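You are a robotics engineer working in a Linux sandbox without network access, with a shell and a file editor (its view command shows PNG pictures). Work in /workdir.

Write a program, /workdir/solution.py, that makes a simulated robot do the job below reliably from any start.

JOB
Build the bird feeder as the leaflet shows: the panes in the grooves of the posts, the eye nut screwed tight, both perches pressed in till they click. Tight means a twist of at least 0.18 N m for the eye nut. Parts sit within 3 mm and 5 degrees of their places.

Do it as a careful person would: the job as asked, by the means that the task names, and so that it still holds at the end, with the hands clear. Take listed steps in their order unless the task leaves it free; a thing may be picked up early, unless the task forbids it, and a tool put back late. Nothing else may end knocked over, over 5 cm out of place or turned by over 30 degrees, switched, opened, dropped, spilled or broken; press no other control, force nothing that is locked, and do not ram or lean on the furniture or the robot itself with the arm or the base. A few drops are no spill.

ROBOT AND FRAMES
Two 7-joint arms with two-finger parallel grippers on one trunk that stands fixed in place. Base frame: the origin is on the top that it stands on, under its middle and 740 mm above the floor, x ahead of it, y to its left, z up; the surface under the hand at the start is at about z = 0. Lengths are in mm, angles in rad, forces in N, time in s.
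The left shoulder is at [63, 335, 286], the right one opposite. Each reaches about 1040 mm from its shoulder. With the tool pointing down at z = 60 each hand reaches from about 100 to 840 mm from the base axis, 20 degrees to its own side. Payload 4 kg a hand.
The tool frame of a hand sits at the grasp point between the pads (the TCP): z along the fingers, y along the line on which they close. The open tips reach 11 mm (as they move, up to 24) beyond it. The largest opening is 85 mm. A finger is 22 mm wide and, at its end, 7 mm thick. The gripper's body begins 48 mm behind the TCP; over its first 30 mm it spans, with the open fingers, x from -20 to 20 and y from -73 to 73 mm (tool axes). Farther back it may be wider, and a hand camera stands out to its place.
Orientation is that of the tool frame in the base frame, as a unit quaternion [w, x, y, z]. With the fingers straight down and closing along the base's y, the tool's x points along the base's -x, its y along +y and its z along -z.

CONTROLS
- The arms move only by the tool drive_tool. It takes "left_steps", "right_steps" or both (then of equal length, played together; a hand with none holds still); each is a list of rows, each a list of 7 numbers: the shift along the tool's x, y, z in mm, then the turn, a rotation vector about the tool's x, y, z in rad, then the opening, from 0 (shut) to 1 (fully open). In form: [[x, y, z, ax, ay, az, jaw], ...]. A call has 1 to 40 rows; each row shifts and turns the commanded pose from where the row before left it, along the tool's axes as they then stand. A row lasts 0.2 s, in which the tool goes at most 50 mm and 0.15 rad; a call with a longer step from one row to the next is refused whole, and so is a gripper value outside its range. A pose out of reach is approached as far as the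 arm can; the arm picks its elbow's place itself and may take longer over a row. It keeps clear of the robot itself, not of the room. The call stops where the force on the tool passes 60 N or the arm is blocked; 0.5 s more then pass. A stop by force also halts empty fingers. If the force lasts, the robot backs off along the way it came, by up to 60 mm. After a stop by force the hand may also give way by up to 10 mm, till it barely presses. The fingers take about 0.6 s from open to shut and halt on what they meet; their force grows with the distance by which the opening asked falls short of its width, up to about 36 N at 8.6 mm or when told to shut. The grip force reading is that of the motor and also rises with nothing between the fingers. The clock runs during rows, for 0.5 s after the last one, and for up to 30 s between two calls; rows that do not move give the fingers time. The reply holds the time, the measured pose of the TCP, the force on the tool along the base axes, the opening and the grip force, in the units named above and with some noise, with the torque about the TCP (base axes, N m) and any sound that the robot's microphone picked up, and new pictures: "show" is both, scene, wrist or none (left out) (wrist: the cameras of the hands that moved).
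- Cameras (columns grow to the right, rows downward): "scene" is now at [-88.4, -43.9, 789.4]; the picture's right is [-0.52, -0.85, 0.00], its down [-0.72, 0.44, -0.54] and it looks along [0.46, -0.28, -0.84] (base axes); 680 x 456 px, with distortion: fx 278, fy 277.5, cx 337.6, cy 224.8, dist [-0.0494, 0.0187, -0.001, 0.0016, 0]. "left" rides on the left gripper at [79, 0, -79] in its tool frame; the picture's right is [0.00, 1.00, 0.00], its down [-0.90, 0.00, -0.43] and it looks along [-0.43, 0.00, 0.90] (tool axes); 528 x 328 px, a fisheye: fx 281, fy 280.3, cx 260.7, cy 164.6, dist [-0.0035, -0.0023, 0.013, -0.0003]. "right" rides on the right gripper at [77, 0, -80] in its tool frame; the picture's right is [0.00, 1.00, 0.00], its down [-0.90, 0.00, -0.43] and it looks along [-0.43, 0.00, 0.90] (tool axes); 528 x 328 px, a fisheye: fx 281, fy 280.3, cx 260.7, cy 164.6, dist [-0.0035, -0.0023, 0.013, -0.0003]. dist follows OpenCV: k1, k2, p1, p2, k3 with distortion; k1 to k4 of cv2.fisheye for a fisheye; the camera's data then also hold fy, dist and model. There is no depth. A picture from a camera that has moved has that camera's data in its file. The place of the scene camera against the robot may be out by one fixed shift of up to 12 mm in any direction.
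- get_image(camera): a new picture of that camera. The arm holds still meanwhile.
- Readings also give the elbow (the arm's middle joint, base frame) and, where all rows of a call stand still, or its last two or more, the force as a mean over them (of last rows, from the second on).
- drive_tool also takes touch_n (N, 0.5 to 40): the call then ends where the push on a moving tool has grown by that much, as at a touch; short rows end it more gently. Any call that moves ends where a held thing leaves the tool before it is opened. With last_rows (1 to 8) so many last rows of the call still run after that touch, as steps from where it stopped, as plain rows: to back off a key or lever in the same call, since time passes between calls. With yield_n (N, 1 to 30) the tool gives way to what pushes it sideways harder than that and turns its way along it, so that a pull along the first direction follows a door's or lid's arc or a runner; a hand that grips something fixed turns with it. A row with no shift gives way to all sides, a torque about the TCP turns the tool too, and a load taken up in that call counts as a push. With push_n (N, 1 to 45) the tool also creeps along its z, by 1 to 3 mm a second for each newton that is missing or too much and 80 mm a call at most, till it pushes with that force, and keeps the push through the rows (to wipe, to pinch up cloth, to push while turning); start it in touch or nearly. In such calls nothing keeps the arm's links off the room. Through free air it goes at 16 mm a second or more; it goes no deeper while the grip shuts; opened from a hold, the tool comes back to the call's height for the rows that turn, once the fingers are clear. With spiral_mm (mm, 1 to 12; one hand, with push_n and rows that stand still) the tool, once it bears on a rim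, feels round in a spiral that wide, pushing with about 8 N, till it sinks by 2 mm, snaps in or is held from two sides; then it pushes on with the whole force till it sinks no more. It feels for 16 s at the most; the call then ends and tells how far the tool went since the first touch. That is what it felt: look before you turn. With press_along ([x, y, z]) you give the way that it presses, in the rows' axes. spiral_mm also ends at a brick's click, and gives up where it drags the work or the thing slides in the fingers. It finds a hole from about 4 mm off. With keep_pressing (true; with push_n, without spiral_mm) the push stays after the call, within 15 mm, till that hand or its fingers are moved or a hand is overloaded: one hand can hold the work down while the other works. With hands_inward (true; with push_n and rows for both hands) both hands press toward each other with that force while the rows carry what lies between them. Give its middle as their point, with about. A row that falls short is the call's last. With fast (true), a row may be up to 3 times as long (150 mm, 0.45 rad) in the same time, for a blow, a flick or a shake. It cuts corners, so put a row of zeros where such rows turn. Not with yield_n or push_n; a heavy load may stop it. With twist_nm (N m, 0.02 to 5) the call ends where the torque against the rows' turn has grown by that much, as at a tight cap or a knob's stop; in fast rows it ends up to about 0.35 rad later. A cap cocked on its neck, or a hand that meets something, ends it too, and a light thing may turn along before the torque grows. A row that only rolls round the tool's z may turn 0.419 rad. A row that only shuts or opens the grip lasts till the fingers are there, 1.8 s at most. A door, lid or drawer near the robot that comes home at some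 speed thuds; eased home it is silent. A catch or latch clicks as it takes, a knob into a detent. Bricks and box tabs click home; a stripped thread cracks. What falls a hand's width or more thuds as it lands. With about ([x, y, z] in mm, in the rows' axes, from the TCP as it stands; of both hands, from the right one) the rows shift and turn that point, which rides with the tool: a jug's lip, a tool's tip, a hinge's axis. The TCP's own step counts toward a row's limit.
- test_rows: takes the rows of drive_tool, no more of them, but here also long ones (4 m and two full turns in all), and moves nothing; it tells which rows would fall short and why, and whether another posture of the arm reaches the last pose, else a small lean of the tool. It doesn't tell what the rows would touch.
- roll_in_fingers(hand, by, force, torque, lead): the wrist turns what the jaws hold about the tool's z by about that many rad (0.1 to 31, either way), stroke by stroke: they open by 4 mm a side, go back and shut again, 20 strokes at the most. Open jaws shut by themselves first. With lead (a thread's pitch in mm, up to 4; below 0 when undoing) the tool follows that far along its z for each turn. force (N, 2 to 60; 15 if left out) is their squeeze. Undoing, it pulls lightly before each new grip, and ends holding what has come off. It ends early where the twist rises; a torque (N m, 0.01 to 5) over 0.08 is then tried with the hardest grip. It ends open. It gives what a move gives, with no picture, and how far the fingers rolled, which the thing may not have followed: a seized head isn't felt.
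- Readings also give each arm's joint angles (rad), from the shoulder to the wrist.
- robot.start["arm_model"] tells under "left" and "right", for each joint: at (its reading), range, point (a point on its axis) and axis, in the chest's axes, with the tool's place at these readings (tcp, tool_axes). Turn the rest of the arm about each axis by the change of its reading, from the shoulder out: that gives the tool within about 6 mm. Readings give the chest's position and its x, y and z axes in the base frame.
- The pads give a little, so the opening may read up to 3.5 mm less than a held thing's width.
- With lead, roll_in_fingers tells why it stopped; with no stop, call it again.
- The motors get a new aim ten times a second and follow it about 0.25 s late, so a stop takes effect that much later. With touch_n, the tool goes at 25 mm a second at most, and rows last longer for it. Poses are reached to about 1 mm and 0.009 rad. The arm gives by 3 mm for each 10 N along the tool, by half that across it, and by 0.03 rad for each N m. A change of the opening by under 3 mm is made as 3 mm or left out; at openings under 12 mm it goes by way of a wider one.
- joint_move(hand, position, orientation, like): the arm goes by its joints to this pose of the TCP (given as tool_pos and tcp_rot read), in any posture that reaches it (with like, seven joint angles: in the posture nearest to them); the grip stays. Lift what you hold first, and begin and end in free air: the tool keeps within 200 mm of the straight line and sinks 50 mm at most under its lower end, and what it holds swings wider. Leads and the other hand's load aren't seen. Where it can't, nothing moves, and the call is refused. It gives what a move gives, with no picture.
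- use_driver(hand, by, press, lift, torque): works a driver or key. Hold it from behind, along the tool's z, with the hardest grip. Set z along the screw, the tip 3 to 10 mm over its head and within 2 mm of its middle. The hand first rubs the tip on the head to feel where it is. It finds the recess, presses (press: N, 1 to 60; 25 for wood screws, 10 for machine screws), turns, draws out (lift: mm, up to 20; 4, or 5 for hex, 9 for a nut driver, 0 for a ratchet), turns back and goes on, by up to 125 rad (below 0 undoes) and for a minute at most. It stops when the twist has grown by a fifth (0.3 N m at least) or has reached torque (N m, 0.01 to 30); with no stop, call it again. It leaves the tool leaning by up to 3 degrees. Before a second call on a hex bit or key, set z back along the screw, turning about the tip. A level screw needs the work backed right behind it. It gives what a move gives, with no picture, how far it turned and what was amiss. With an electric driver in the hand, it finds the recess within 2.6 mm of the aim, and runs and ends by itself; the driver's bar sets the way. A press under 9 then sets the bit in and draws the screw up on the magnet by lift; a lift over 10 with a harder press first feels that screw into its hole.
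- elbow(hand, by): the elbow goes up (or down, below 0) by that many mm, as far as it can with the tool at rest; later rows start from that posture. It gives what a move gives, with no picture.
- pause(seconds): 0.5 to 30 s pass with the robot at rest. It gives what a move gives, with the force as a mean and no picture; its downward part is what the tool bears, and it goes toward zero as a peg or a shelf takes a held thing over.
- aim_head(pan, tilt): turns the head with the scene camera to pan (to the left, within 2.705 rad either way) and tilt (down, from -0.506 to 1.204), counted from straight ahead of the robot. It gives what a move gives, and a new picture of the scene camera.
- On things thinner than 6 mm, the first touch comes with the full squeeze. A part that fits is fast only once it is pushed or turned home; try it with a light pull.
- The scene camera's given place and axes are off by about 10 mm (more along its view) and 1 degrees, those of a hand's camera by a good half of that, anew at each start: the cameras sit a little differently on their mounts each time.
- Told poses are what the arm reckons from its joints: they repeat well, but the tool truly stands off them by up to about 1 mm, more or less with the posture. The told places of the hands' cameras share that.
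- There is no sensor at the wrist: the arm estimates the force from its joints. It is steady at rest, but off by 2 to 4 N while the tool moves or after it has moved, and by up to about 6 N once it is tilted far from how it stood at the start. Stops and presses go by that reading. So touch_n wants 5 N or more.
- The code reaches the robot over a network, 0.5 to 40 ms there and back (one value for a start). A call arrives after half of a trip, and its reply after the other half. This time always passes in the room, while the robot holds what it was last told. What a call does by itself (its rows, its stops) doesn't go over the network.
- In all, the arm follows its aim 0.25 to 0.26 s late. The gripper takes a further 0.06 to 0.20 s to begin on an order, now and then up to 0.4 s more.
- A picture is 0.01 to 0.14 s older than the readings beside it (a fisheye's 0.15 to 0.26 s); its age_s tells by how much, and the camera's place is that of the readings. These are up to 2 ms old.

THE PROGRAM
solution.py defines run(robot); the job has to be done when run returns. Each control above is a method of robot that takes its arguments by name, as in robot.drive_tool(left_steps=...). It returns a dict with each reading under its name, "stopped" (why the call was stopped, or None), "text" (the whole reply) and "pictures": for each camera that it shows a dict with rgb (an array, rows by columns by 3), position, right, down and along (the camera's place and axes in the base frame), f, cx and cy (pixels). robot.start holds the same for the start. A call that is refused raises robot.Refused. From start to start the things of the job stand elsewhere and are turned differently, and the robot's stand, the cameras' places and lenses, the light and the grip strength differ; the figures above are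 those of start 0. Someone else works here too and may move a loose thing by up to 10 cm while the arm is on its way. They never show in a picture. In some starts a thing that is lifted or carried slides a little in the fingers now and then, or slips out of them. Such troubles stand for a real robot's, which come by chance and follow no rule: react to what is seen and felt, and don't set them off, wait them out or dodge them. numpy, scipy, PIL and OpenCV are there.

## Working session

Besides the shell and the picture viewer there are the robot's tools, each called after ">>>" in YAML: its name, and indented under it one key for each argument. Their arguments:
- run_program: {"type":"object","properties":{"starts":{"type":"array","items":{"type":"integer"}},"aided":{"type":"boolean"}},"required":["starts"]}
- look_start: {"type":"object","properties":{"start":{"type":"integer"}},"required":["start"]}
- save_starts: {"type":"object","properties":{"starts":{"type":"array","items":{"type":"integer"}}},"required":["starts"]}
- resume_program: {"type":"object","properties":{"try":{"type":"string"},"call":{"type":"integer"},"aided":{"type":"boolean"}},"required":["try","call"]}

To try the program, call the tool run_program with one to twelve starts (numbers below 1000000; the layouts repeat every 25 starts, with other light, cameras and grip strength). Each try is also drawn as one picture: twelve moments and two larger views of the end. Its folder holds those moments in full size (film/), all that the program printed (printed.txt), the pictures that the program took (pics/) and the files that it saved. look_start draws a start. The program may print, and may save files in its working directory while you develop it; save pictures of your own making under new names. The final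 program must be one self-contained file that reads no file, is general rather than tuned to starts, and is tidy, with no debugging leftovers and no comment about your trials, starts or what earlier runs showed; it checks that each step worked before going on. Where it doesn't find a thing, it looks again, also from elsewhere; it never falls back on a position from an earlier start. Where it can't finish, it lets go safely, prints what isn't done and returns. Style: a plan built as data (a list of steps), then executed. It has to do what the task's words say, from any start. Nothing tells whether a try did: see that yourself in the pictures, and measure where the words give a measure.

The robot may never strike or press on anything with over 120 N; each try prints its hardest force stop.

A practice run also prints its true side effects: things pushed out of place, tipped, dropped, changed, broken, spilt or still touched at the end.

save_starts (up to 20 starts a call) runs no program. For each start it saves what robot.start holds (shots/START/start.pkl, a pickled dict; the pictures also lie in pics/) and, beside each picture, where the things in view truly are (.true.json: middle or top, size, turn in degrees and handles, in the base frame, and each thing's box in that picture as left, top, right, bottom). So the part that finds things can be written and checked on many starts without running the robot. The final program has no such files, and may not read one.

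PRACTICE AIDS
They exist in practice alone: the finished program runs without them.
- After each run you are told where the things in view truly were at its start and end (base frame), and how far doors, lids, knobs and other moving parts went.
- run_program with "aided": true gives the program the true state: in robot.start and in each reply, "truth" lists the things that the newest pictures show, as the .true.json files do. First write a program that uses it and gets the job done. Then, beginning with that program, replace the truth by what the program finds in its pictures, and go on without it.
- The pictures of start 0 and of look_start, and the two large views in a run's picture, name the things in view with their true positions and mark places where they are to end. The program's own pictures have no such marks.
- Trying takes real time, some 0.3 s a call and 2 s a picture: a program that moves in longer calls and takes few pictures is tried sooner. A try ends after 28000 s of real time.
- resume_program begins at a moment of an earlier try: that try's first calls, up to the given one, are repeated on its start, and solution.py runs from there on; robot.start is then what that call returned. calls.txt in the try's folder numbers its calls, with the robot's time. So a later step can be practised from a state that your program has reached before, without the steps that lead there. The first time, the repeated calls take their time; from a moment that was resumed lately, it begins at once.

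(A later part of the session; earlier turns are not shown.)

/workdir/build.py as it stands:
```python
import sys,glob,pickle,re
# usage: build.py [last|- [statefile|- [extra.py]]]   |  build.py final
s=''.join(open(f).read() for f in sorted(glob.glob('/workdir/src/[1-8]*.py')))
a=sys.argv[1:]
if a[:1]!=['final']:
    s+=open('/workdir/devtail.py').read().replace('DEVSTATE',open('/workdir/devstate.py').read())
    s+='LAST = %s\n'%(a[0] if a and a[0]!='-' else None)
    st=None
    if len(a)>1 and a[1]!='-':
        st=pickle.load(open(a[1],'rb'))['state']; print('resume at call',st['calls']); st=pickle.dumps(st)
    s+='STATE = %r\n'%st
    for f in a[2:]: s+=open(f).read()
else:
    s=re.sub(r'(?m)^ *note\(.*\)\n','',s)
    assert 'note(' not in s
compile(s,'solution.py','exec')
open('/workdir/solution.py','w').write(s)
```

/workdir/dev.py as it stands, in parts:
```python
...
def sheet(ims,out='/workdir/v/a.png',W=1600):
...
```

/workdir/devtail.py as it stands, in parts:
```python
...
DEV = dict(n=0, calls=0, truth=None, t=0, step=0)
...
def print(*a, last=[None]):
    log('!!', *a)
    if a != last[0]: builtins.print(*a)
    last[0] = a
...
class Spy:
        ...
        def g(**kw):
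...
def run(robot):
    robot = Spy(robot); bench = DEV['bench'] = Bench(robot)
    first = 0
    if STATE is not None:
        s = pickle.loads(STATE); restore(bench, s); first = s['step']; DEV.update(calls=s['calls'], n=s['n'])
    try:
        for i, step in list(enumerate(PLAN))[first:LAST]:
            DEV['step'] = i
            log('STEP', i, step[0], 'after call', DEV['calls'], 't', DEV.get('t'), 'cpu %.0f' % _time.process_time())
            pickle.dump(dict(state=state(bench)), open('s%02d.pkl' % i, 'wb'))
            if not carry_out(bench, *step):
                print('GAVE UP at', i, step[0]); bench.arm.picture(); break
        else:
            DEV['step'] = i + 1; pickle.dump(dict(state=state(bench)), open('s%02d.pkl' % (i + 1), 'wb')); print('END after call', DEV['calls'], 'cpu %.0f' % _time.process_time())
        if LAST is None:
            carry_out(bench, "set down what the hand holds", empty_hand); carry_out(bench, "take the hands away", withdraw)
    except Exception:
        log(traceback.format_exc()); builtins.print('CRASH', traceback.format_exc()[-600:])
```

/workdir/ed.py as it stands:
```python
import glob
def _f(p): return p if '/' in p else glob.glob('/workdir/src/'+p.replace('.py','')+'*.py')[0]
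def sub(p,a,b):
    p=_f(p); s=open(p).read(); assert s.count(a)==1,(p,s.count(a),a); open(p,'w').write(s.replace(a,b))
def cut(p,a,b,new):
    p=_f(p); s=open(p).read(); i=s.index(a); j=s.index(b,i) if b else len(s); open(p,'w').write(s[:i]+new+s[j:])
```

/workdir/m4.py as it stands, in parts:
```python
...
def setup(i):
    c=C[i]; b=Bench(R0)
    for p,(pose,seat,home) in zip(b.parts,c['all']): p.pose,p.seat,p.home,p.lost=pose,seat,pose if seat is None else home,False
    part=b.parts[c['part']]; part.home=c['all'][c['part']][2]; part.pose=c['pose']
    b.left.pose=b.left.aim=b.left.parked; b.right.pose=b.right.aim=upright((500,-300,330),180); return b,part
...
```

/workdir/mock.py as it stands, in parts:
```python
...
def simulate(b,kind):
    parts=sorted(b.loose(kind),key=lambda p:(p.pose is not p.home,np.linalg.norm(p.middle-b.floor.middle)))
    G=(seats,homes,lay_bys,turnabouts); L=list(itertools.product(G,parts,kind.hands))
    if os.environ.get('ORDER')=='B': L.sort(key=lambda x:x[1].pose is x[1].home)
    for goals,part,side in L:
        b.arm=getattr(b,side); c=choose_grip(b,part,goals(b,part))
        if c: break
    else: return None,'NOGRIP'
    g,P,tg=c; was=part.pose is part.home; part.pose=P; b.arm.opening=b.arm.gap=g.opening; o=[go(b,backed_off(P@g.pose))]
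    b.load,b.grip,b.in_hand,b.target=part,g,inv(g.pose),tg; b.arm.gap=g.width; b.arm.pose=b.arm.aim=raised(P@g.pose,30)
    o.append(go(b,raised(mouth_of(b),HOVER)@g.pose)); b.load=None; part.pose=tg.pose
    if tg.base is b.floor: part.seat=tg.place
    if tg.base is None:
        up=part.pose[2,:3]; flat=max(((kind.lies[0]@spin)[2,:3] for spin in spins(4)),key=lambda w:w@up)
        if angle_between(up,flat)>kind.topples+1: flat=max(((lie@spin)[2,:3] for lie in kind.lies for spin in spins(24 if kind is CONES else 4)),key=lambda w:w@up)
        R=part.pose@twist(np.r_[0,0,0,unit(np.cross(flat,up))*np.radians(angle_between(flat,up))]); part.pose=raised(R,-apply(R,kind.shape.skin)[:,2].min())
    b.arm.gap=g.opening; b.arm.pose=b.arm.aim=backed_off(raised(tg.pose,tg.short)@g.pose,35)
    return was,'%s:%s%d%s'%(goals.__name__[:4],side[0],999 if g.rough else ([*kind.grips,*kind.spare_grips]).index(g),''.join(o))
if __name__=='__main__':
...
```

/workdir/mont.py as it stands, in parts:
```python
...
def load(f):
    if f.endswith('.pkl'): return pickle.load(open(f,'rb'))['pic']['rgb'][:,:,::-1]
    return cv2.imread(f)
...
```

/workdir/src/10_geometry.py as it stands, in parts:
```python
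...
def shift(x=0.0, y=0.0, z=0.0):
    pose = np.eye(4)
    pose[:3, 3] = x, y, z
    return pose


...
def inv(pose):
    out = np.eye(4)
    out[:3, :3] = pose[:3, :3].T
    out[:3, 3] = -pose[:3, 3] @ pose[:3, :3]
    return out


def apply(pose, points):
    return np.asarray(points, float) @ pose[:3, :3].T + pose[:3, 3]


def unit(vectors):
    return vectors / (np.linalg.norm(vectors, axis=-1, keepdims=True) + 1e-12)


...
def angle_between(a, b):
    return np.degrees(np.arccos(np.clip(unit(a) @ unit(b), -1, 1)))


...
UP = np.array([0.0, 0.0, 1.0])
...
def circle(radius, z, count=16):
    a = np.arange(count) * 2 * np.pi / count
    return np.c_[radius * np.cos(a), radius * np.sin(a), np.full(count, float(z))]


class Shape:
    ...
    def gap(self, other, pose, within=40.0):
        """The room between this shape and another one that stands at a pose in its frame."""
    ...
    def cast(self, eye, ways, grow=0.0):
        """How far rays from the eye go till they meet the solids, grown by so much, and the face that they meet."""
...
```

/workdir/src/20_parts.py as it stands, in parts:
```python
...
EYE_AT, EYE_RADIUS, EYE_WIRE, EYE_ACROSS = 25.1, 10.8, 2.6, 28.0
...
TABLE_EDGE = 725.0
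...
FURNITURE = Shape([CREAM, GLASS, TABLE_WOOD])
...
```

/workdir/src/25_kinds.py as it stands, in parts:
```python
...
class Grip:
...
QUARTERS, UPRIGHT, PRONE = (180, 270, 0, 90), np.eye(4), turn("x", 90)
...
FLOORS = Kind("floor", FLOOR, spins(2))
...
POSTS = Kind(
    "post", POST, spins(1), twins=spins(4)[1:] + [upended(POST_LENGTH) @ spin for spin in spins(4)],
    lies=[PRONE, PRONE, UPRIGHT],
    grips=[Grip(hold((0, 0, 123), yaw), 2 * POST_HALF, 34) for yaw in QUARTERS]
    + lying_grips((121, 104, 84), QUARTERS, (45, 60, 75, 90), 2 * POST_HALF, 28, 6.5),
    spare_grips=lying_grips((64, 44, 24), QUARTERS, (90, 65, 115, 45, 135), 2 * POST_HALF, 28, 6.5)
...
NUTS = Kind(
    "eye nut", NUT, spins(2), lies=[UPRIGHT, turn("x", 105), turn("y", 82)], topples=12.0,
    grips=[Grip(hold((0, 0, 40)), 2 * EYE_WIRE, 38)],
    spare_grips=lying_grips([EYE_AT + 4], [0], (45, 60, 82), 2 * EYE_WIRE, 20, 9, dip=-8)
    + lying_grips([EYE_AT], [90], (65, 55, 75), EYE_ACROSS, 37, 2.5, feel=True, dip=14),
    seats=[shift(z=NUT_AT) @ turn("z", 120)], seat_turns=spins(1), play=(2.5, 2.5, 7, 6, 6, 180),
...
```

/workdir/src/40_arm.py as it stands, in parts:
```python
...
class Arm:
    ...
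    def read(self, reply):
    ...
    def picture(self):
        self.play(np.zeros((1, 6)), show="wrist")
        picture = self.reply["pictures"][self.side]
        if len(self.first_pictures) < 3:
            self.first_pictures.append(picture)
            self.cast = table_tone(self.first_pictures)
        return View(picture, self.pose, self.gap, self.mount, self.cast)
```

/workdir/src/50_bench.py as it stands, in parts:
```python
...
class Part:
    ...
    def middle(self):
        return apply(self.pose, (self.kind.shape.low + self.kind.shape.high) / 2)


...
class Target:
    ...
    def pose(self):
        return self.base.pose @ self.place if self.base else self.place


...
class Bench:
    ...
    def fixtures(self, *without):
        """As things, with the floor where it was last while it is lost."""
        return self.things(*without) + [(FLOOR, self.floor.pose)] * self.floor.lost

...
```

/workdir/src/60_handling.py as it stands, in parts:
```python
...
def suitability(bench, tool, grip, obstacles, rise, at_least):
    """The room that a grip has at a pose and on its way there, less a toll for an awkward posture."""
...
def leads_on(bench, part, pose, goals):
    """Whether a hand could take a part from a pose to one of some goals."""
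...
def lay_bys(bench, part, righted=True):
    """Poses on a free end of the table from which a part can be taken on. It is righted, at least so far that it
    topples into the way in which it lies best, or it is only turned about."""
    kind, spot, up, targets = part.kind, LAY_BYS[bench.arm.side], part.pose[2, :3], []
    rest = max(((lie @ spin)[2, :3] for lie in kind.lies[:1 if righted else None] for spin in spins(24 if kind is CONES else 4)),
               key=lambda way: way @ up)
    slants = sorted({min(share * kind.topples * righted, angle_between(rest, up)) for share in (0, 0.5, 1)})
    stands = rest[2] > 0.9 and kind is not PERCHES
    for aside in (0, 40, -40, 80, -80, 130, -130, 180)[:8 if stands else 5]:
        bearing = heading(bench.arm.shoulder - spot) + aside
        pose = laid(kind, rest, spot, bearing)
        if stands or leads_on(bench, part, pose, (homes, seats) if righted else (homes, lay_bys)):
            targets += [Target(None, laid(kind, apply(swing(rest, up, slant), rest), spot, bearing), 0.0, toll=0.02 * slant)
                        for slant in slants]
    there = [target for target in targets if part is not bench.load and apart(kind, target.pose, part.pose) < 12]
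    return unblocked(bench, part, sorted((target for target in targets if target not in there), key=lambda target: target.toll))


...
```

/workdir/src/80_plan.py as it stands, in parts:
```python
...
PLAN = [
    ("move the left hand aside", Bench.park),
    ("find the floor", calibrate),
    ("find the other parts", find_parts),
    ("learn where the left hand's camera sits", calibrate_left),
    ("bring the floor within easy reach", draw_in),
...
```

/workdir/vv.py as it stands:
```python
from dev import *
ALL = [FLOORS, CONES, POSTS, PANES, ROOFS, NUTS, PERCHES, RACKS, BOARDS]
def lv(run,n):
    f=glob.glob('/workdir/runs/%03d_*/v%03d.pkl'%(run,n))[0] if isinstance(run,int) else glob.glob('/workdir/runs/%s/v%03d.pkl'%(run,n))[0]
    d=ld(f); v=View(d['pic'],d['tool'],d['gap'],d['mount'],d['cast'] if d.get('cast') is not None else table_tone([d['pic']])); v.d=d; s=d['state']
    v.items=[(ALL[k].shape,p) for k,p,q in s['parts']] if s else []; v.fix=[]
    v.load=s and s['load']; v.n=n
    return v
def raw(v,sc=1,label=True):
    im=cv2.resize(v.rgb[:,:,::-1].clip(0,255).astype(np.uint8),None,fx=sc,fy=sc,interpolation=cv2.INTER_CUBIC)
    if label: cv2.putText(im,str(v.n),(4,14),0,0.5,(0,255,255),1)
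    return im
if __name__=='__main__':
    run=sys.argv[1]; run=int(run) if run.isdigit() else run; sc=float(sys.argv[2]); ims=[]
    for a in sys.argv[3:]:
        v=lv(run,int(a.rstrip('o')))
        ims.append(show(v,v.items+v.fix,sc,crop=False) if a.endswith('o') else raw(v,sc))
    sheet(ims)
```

```bash
cd /workdir && cat dropsim.py | cut -c1-260; python3 -c "
import pickle,collections
C=pickle.load(open('drops.pkl','rb')); print(len(C),collections.Counter(c['part'] for c in C))"; python3 -c "import mujoco" ; grep -l "slipped out" runs/*/log.txt | while read f; do echo $f $(grep -c "" $f) $(grep "slipped out" $f | cut -d: -f1 | tr '\n' ';'); done; echo; grep -h "left the tool" runs/0[23]*/log.txt | sed 's/  */ /g' | cut -c1-90
```

```text
# my own parts, dropped in MuJoCo along the planned carry; saves landing poses
from mock import *
import mujoco
from scipy.spatial import HalfspaceIntersection
VERB[0]=False
def verts(sh):
    out=[]
    for pl,(m,r) in zip(sh.solids,sh.balls):
        from scipy.optimize import linprog
        x=linprog([0,0,0,-1],A_ub=np.c_[pl[:,:3],np.ones(len(pl))],b_ub=-pl[:,3],bounds=[(None,None)]*4).x[:3]
        out.append(np.unique(HalfspaceIntersection(pl,x).intersections.round(3),axis=0))
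    return out
VC={}
def drop(things,shape,pose,vel,rng):
    assets=[];body=[]
    def geoms(sh):
        if id(sh) not in VC: VC[id(sh)]=verts(sh)
        g=''
        for v in VC[id(sh)]:
            assets.append('<mesh name="m%d" vertex="%s"/>'%(len(assets),' '.join('%.5f'%x for x in v.ravel()/1000))); g+='<geom type="mesh" mesh="m%d"/>'%(len(assets)-1)
        return g
    def at(P): x,y,z,w=Rotation.from_matrix(P[:3,:3]).as_quat(); return 'pos="%f %f %f" quat="%f %f %f %f"'%(*P[:3,3]/1000,w,x,y,z)
    for sh,P in things: body.append('<body %s>%s</body>'%(at(P),geoms(sh)))
    body.append('<body %s><freejoint/>%s</body>'%(at(pose),geoms(shape)))
    m=mujoco.MjModel.from_xml_string('<mujoco><option timestep="0.001" cone="elliptic"/><default><geom friction="0.55 0.003 0.0003" condim="6" density="650" solref="0.005 1"/></default><asset>%s</asset><worldbody><geom type="box" size=".5 .7 .02" pos=".23 -.2 
    d=mujoco.MjData(m); d.qvel[:3]=vel/1000; d.qvel[3:]=rng.normal(size=3)*1.5
    mujoco.mj_step(m,d,3000)
    P=shift(*d.qpos[:3]*1000); P[:3,:3]=Rotation.from_quat(d.qpos[[4,5,6,3]]).as_matrix(); return P
def cases(s):
    rng=np.random.default_rng(s); b=truth_bench(s); out=[]
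    for kind in [CONES]+[POSTS]*4+[PANES]*4+[ROOFS,NUTS,PERCHES,PERCHES]:
        b.helper.pose=looking(b.floor.pose[:3,3]+(0,0,120),330,-52,74) if kind.slender else PARKED
        parts=sorted(b.loose(kind),key=lambda p:np.linalg.norm(p.middle-b.floor.middle))
        part,c=next(((p,c) for p in parts for c in [choose_grip(b,p,True)] if c),(None,None))
        if c is None: continue
        g,P,tg=c; part.pose=P; b.load,b.grip,b.in_hand,b.target=part,g,inv(g.pose),tg; b.arm.gap=g.width; b.arm.pose=b.arm.aim=raised(P@g.pose,30)
        r=b.route(raised(mouth_of(b),HOVER)@g.pose,14.0)
        if r:
            path=[b.arm.aim]
            for goal in r: path+=b.arm.between(path[-1],goal,30.)
            for _ in range(3):
                i=rng.integers(1,len(path)); L=drop(b.things(part),kind.shape,path[i]@b.in_hand,(path[i]-path[i-1])[:3,3]*5*rng.random(),rng)
                out.append(dict(s=s,part=b.parts.index(part),pose=L,tool=path[i],all=[(p.pose.copy(),p.seat,p.home) for p in b.parts]))
        b.load=None; part.pose=tg.pose; part.seat=tg.place; b.arm.pose=b.arm.aim=upright((500,-220,300),180)
    return out
if __name__=='__main__':
    from multiprocessing import Pool
    C=sum(Pool(2).map(cases,S12),[]); pickle.dump(C,open('drops.pkl','wb'))
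    b=Bench(R0)
    for kind in (CONES,POSTS,PANES,ROOFS,NUTS,PERCHES):
        L=[c for c in C if b.parts[c['part']].kind is kind]; mid=(kind.shape.low+kind.shape.high)/2
        z=np.array([apply(c['pose'],mid)[2] for c in L]); tilt=np.array([angle_between(c['pose'][:3,0 if kind is PERCHES else 2],UP) for c in L])
        print(kind.name,len(L),'off table',(z<-20).sum(),'z',np.histogram(z,[-20,14,22,35,50,80,120,300])[0],'tilt',np.histogram(tilt,[0,10,30,60,80,100,130,181])[0])
468 Counter({11: 36, 5: 36, 4: 36, 3: 36, 2: 36, 8: 36, 6: 36, 9: 36, 7: 36, 10: 36, 12: 36, 15: 36, 14: 36})
runs/014_start4/log.txt 172 !! slide pane 2 into its grooves;
runs/015_start8/log.txt 241 !! screw the eye nut tight;
runs/020_start1/log.txt 337 !! start the eye nut on the rod;
runs/020_start4/log.txt 183 !! slide pane 2 into its grooves;
runs/023_start1/log.txt 266 !! lay perch 2 in its notches;
runs/025_start4/log.txt 218 !! slide pane 1 into its grooves;
runs/025_start5/log.txt 877 !! set the seed cone over the rod;
runs/031_start1/log.txt 231 !! start the eye nut on the rod;
runs/033_start114/log.txt 315 !! slide pane 1 into its grooves;
runs/035_start118/log.txt 488 !! lay perch 2 in its notches;
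runs/039_start105/log.txt 528 !! set post 3 in its socket;!! start the eye nut on the rod;
runs/039_start149/log.txt 743 !! set post 3 in its socket;!! start the eye nut on the rod;

 [225 t443] stopped in row 5 (right hand): the held thing left the tool; the commanded pos
 [169 t333] stopped in row 6 (right hand): the held thing left the tool; the commanded pos
 [368 t791] stopped in row 5 (left hand): the held thing left the tool; the commanded pose
 [186 t401] stopped in row 5 (right hand): the held thing left the tool; the commanded pos
 [47 t118] stopped in row 15 (right hand): the held thing left the tool; the commanded pos
 [296 t627] stopped in row 14 (right hand): the held thing left the tool; the commanded po
 [135 t285] stopped in row 5 (right hand): the held thing left the tool; the commanded pos
 [504 t981] heard: thud, thud | stopped in row 19 (left hand): the held thing left the too
 [109 t236] stopped in row 5 (right hand): the held thing left the tool; the commanded pos
 [299 t630] heard: thud | stopped in row 12 (right hand): the held thing left the tool; th
 [123 t275] stopped in row 7 (right hand): the held thing left the tool; the commanded pos
 [304 t660] stopped in row 5 (right hand): the held thing left the tool; the commanded pos
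```

```bash
cd /workdir && export OMP_NUM_THREADS=1; for k in cone roof nut perch post pane; do python3 - $k <<'E'
import pickle,sys,collections,re,os,time
k=sys.argv[1]; f='m4_%s.pkl'%k
R=pickle.load(open(f,'rb')); print(k,time.ctime(os.path.getmtime(f)),len(R),sum('NO' in r[0] or 'LOOP' in r[0] for i,r in R),sum(r[0]=='OFF' for i,r in R))
E
done; cat tr.py | head -20; head -12 dev.py; cat rd.py | head -30
```

```text
cone Sun Jan  3 09:57:38 2027 36 1 0
roof Sun Jan  3 09:57:53 2027 36 0 0
nut Sun Jan  3 10:42:07 2027 36 1 0
perch Sun Jan  3 10:49:30 2027 72 2 0
post Sun Jan  3 10:04:05 2027 72 0 0
pane Sun Jan  3 08:25:03 2027 15 12 0
from vv import *
KINDS = {"bird feeder floor": 'floor', "seed cone": 'cone', "grooved post": 'post', "feeder pane": 'pane', "feeder roof": 'roof', "eye nut": 'nut', "round perch": 'perch', "cream parts board":'board'}
SH=dict(floor=FLOOR,cone=CONE,post=POST,pane=PANE,roof=ROOF,nut=NUT,perch=PERCH,rack=RACK,tray=BOARD)
def tposes(views):
    T={}
    for v in views:
        for t in v.d['truth'] or []:
            if t['name'] in KINDS: T[(t['name'],tuple(np.round(np.array(t['centre'])/8)))]=t
    out=[]
    for t in T.values():
        k=KINDS[t['name']]; x,y,z=t['centre']
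        if k=='board': k='rack' if y<-200 else 'tray'
        if k in('floor','rack','tray'): P=shift(x,y,0)@turn('z',t['yaw']-90)
        elif k=='perch': P=shift(x,y,z)@turn('z',t['yaw'])
        elif k=='pane': P=shift(x,y,z)@turn('z',t['yaw'])@turn('x',t['tilt'])@shift(z=-50)
        else: P=shift(x,y,t['foot_top_z'][0]-(0.5 if k=='post' else 0))@turn('z',t['yaw'])
        if not any(k==a and np.linalg.norm(P[:3,3]-b[:3,3])<5 for a,b in out): out.append((k,P))
    return out
S12=[3,4,5,6,7,8,10,13,17,20,22,24]
def load(s,cal=True):
import glob,pickle,os,sys,time
_src=''.join(open(f).read() for f in sorted(glob.glob('/workdir/src/[1-8]*.py')))
exec(compile(_src,'SRC','exec'))
np.set_printoptions(precision=2,suppress=True,linewidth=170)
def ld(f): return pickle.load(open(f,'rb'))
def oldview(f,mount):
    d=ld(f); T=shift(*d['p']); T[:3,:3]=d['R']; return View(d['pic'],T,d['gap'],mount)
def show(view,items,sc=3,crop=True,reach=1.5,pad=12):
    im=cv2.resize(view.rgb[:,:,::-1].clip(0,255).astype(np.uint8),None,fx=sc,fy=sc,interpolation=cv2.INTER_CUBIC); al=[]
    for i,(sh,po) in enumerate(items):
        P,px,n,l=view.outline(sh,po,items[:i]+items[i+1:])
        if not len(px): continue
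# rd.py kind cases: draws simulated drops
import sys; A=sys.argv[:]; sys.argv=A[:2]
from m4 import *
def render(items,eye,at,n=200,f=330):
    z=unit(at-eye); x=unit(np.cross(z,UP)); y=np.cross(z,x); g=np.stack(np.meshgrid(np.arange(n)-n/2,np.arange(n)-n/2),-1).reshape(-1,2)
    rays=unit(z*f+g[:,:1]*x+g[:,1:]*y); depth=np.full(len(rays),1e4); col=np.full((len(rays),3),90.); F=np.zeros(len(rays))
    for k,(sh,P,c) in enumerate(items):
        d,face=sh.cast(apply(inv(P),eye),rays@P[:3,:3]); m=d<depth; depth[m]=d[m]; col[m]=c; F[m]=face[m]+10000*k+1
    im=col.reshape(n,n,3); F=F.reshape(n,n); im[:-1,:-1][(F[1:,:-1]!=F[:-1,:-1])|(F[:-1,1:]!=F[:-1,:-1])]*=.5; return im.astype(np.uint8)
ims=[]
for i in A[2:]:
    b,part=setup(int(i)); I=[(p.kind.shape,p.pose,(255,255,0) if p is part else (90,140,220) if p.kind in(FLOORS,POSTS) else (200,220,220)) for p in b.parts]+[(FURNITURE,np.eye(4),(160,100,160))]
    im=render(I,part.middle+(190,-130,330),part.middle); cv2.putText(im,i,(3,14),0,.5,(0,255,255)); ims.append(im)
sheet(ims)
```

```bash
cd /workdir && sed -i 's/999 if g.rough else //' mock.py && export OMP_NUM_THREADS=1; time timeout 570 python3 m6.py drops_nut.pkl nut 2>&1 | tail -20
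```

```text
nut 96 {'turnr lay_r seatr': 13, 'lay_l homer seatr': 8, 'turnl homel seatr': 2, 'seatr': 9, 'lay_r seatr': 4, 'turnr homer seatr': 19, 'dragr30 turnr homer seatr': 6, 'dragr60 turnr lay_r seatr': 1, 'dragr30 homer seatr': 1, 'turnl homer seatr': 4, 'homer seatr': 15, 'dragr90 turnr homer seatr': 1, 'dragr60 turnr homer seatr': 1, 'homel seatr': 2, 'dragl30 turnlNOROUTE homer seatr': 1, 'dragr30 homerm6 seatr': 1, 'NODRAG': 4, 'dragl30 turnl homer seatr': 1, 'OFF': 1, 'dragr150 turnr lay_r seatr': 1, 'turnl lay_r seatr': 1} tmax 22
   dragl30 turn:l125NOROUTE home:r9 seat:r0 45 m[521, -161, 7] f[4, 92] tilt 103 hd -45 ny 163
   NODRAG 56 m[525, -126, 9] f[-24, 87] tilt 94 hd 174 ny 34
   NODRAG 61 m[486, -94, 9] f[-70, 108] tilt 94 hd 177 ny 34
   NODRAG 68 m[552, -80, 10] f[50, 144] tilt 88 hd 32 ny 129
   NODRAG 92 m[540, -112, 9] f[-19, 98] tilt 94 hd 18 ny 146
real	3m55.282s
user	7m31.728s
sys	0m0.147s
```

```bash
cd /workdir && cat > m7.py <<'E'
# m7.py file kind cases: why no drag + picture
import sys; A=sys.argv[:]; sys.argv=A[:3]
from m6 import *
def render(items,eye,at,n=260,f=520):
    z=unit(at-eye); x=unit(np.cross(z,UP)); y=np.cross(z,x); g=np.stack(np.meshgrid(np.arange(n)-n/2,np.arange(n)-n/2),-1).reshape(-1,2)
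    rays=unit(z*f+g[:,:1]*x+g[:,1:]*y); depth=np.full(len(rays),1e4); col=np.full((len(rays),3),90.); F=np.zeros(len(rays))
    for k,(sh,P,c) in enumerate(items):
        d,face=sh.cast(apply(inv(P),eye),rays@P[:3,:3]); m=d<depth; depth[m]=d[m]; col[m]=c; F[m]=face[m]+10000*k+1
    im=col.reshape(n,n,3); F=F.reshape(n,n); im[:-1,:-1][(F[1:,:-1]!=F[:-1,:-1])|(F[:-1,1:]!=F[:-1,:-1])]*=.5; return im.astype(np.uint8)
ims=[]
for i in A[3:]:
    b,part=setup(int(i)); I=[(p.kind.shape,p.pose,(255,255,0) if p is part else (90,140,220) if p.kind in(FLOORS,POSTS) else (200,220,220)) for p in b.parts]+[(FURNITURE,np.eye(4),(160,100,160))]
    im=render(I,part.middle+((170,30,130) if kind is NUTS else (190,-130,330)),part.middle,f=520 if kind is NUTS else 420); cv2.putText(im,i,(3,14),0,.5,(0,255,255)); ims.append(im)
    if os.environ.get('WHY'):
      for side in kind.hands:
        b.arm=getattr(b,side); print(i,side,sum(suitability(b,t,Grip(UPRIGHT,0,0),b.fixtures(part),12.,0.)>0 for t in bearings_on(part)),[w.round().tolist() for w in itertools.islice(ways_out(b,part),2)])
sheet(ims)
E
WHY=1 OMP_NUM_THREADS=1 python3 m7.py drops_nut.pkl nut 56 61 68 92 45
```

```text
56 right 0 []
56 left 0 []
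61 right 24 []
61 left 32 []
68 right 39 []
68 left 46 []
92 right 15 []
92 left 24 []
45 right 0 [[26.0, 15.0, 0.0], [15.0, 26.0, 0.0]]
45 left 2 [[30.0, 0.0, 0.0], [26.0, 15.0, 0.0]]
```

View /workdir/v/a.png

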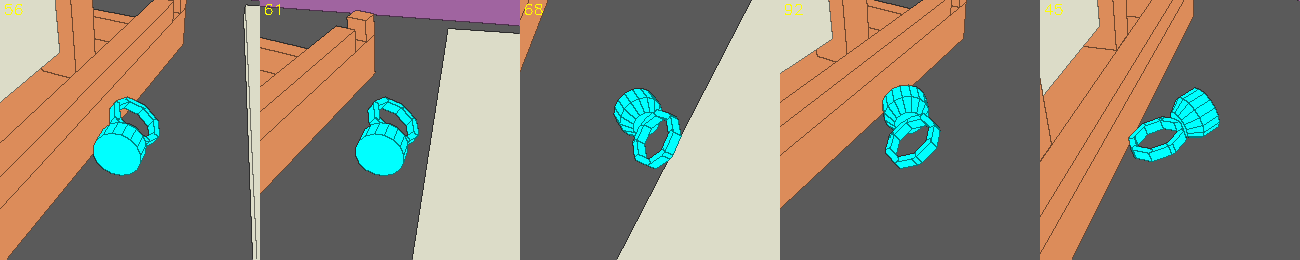

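```bash
cd /workdir && python3 - <<'E'
from ed import *
sub('60_handling','min(share * kind.topples * righted, angle_between(rest, up))','min(share * (kind.topples if righted else 50), angle_between(rest, up))')
cut('60_handling','def ways_out','def bearings_on','''def ways_out(bench, part):
    """Level shifts that take a part past all else: first those to where it can be gripped, then any short ones."""
    def room(way):
        back = inv(shift(*way + 2 * UP) @ part.pose)
        return min(part.kind.shape.gap(other, back @ where, 1.0) for other, where in bench.fixtures(part))

    ways, least, others = circle(1, 0, 12) @ bench.floor.pose[:3, :3].T, room(0 * UP) - 0.7, []
    ways = sorted(ways, key=lambda way: way @ (bench.floor.middle - part.middle))
    targets = [target for goals in (homes, lay_bys, turnabouts) for target in goals(bench, part)]
    for length in range(10, 151, 10):
        ways = [way for way in ways if room(length * way) > least and part.middle[0] + (length + 70) * way[0] < TABLE_EDGE]
        for way in ways * (length == 20 or length % 30 == 0):
            if leads_on(bench, part, shift(*length * way) @ part.pose, [lambda *_: targets]):
                yield length * way
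            elif length <= 30:
                others.append(length * way)
    yield from others


''')
sub('25_kinds','handles=[(0, 0, EYE_AT + 1)]','handles=[(x, 0, EYE_AT + 1) for x in (0, -9, 9)]')
E
sed -i "s/o.append(go(b,raised(mouth_of(b),HOVER)@g.pose))/o.append(go(b,raised(mouth_of(b),HOVER)@g.pose).replace('NOROUTE','NOCARRY'))/" mock.py
export OMP_NUM_THREADS=1; time timeout 570 python3 m6.py drops_nut.pkl nut 56 61 68 92 45 2>&1 | tail -20
```

```text
nut 5 {'dragr90 turnr homer seatr': 1, 'dragr20 dragr20 dragr20 dragr20 dragr20 turnr homer seatr': 1, 'turnr homer seatr': 1, 'dragr30 turnr lay_r seatr': 1, 'turnr lay_r seatr': 1} tmax 55
real	0m55.999s
user	1m30.912s
sys	0m0.143s
```

```bash
cd /workdir && sed -i '/^at_feeder = /d' x5.py && python3 - <<'E'
s=open('devtail.py').read()
s=s.replace("bench.arm.picture(); break","bench.arm.picture()\n                if not (DEV.get('goon') and i in (5, 13, 15) and not bench.load): break")
open('devtail.py','w').write(s)
E
cat > x5a.py <<'E'
SEED = 11; ODDS = {'seed cone': 0.6, 'post': 0.35, 'pane': 0.35, 'roof': 0.5, 'eye nut': 1.7, 'perch': 0.5}
PLAN[16] = ("skip", lambda b: None); DEV['goon'] = True
E
python3 build.py - - x5.py x5a.py
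export OMP_NUM_THREADS=1; (python3 ds2.py drops2.pkl cone:3 post:2 pane:3 roof:2 perch:2; for k in cone roof perch pane post; do python3 m6.py drops2.pkl $k; done) > m6.out 2>&1 &
```

```text
(no output)
```

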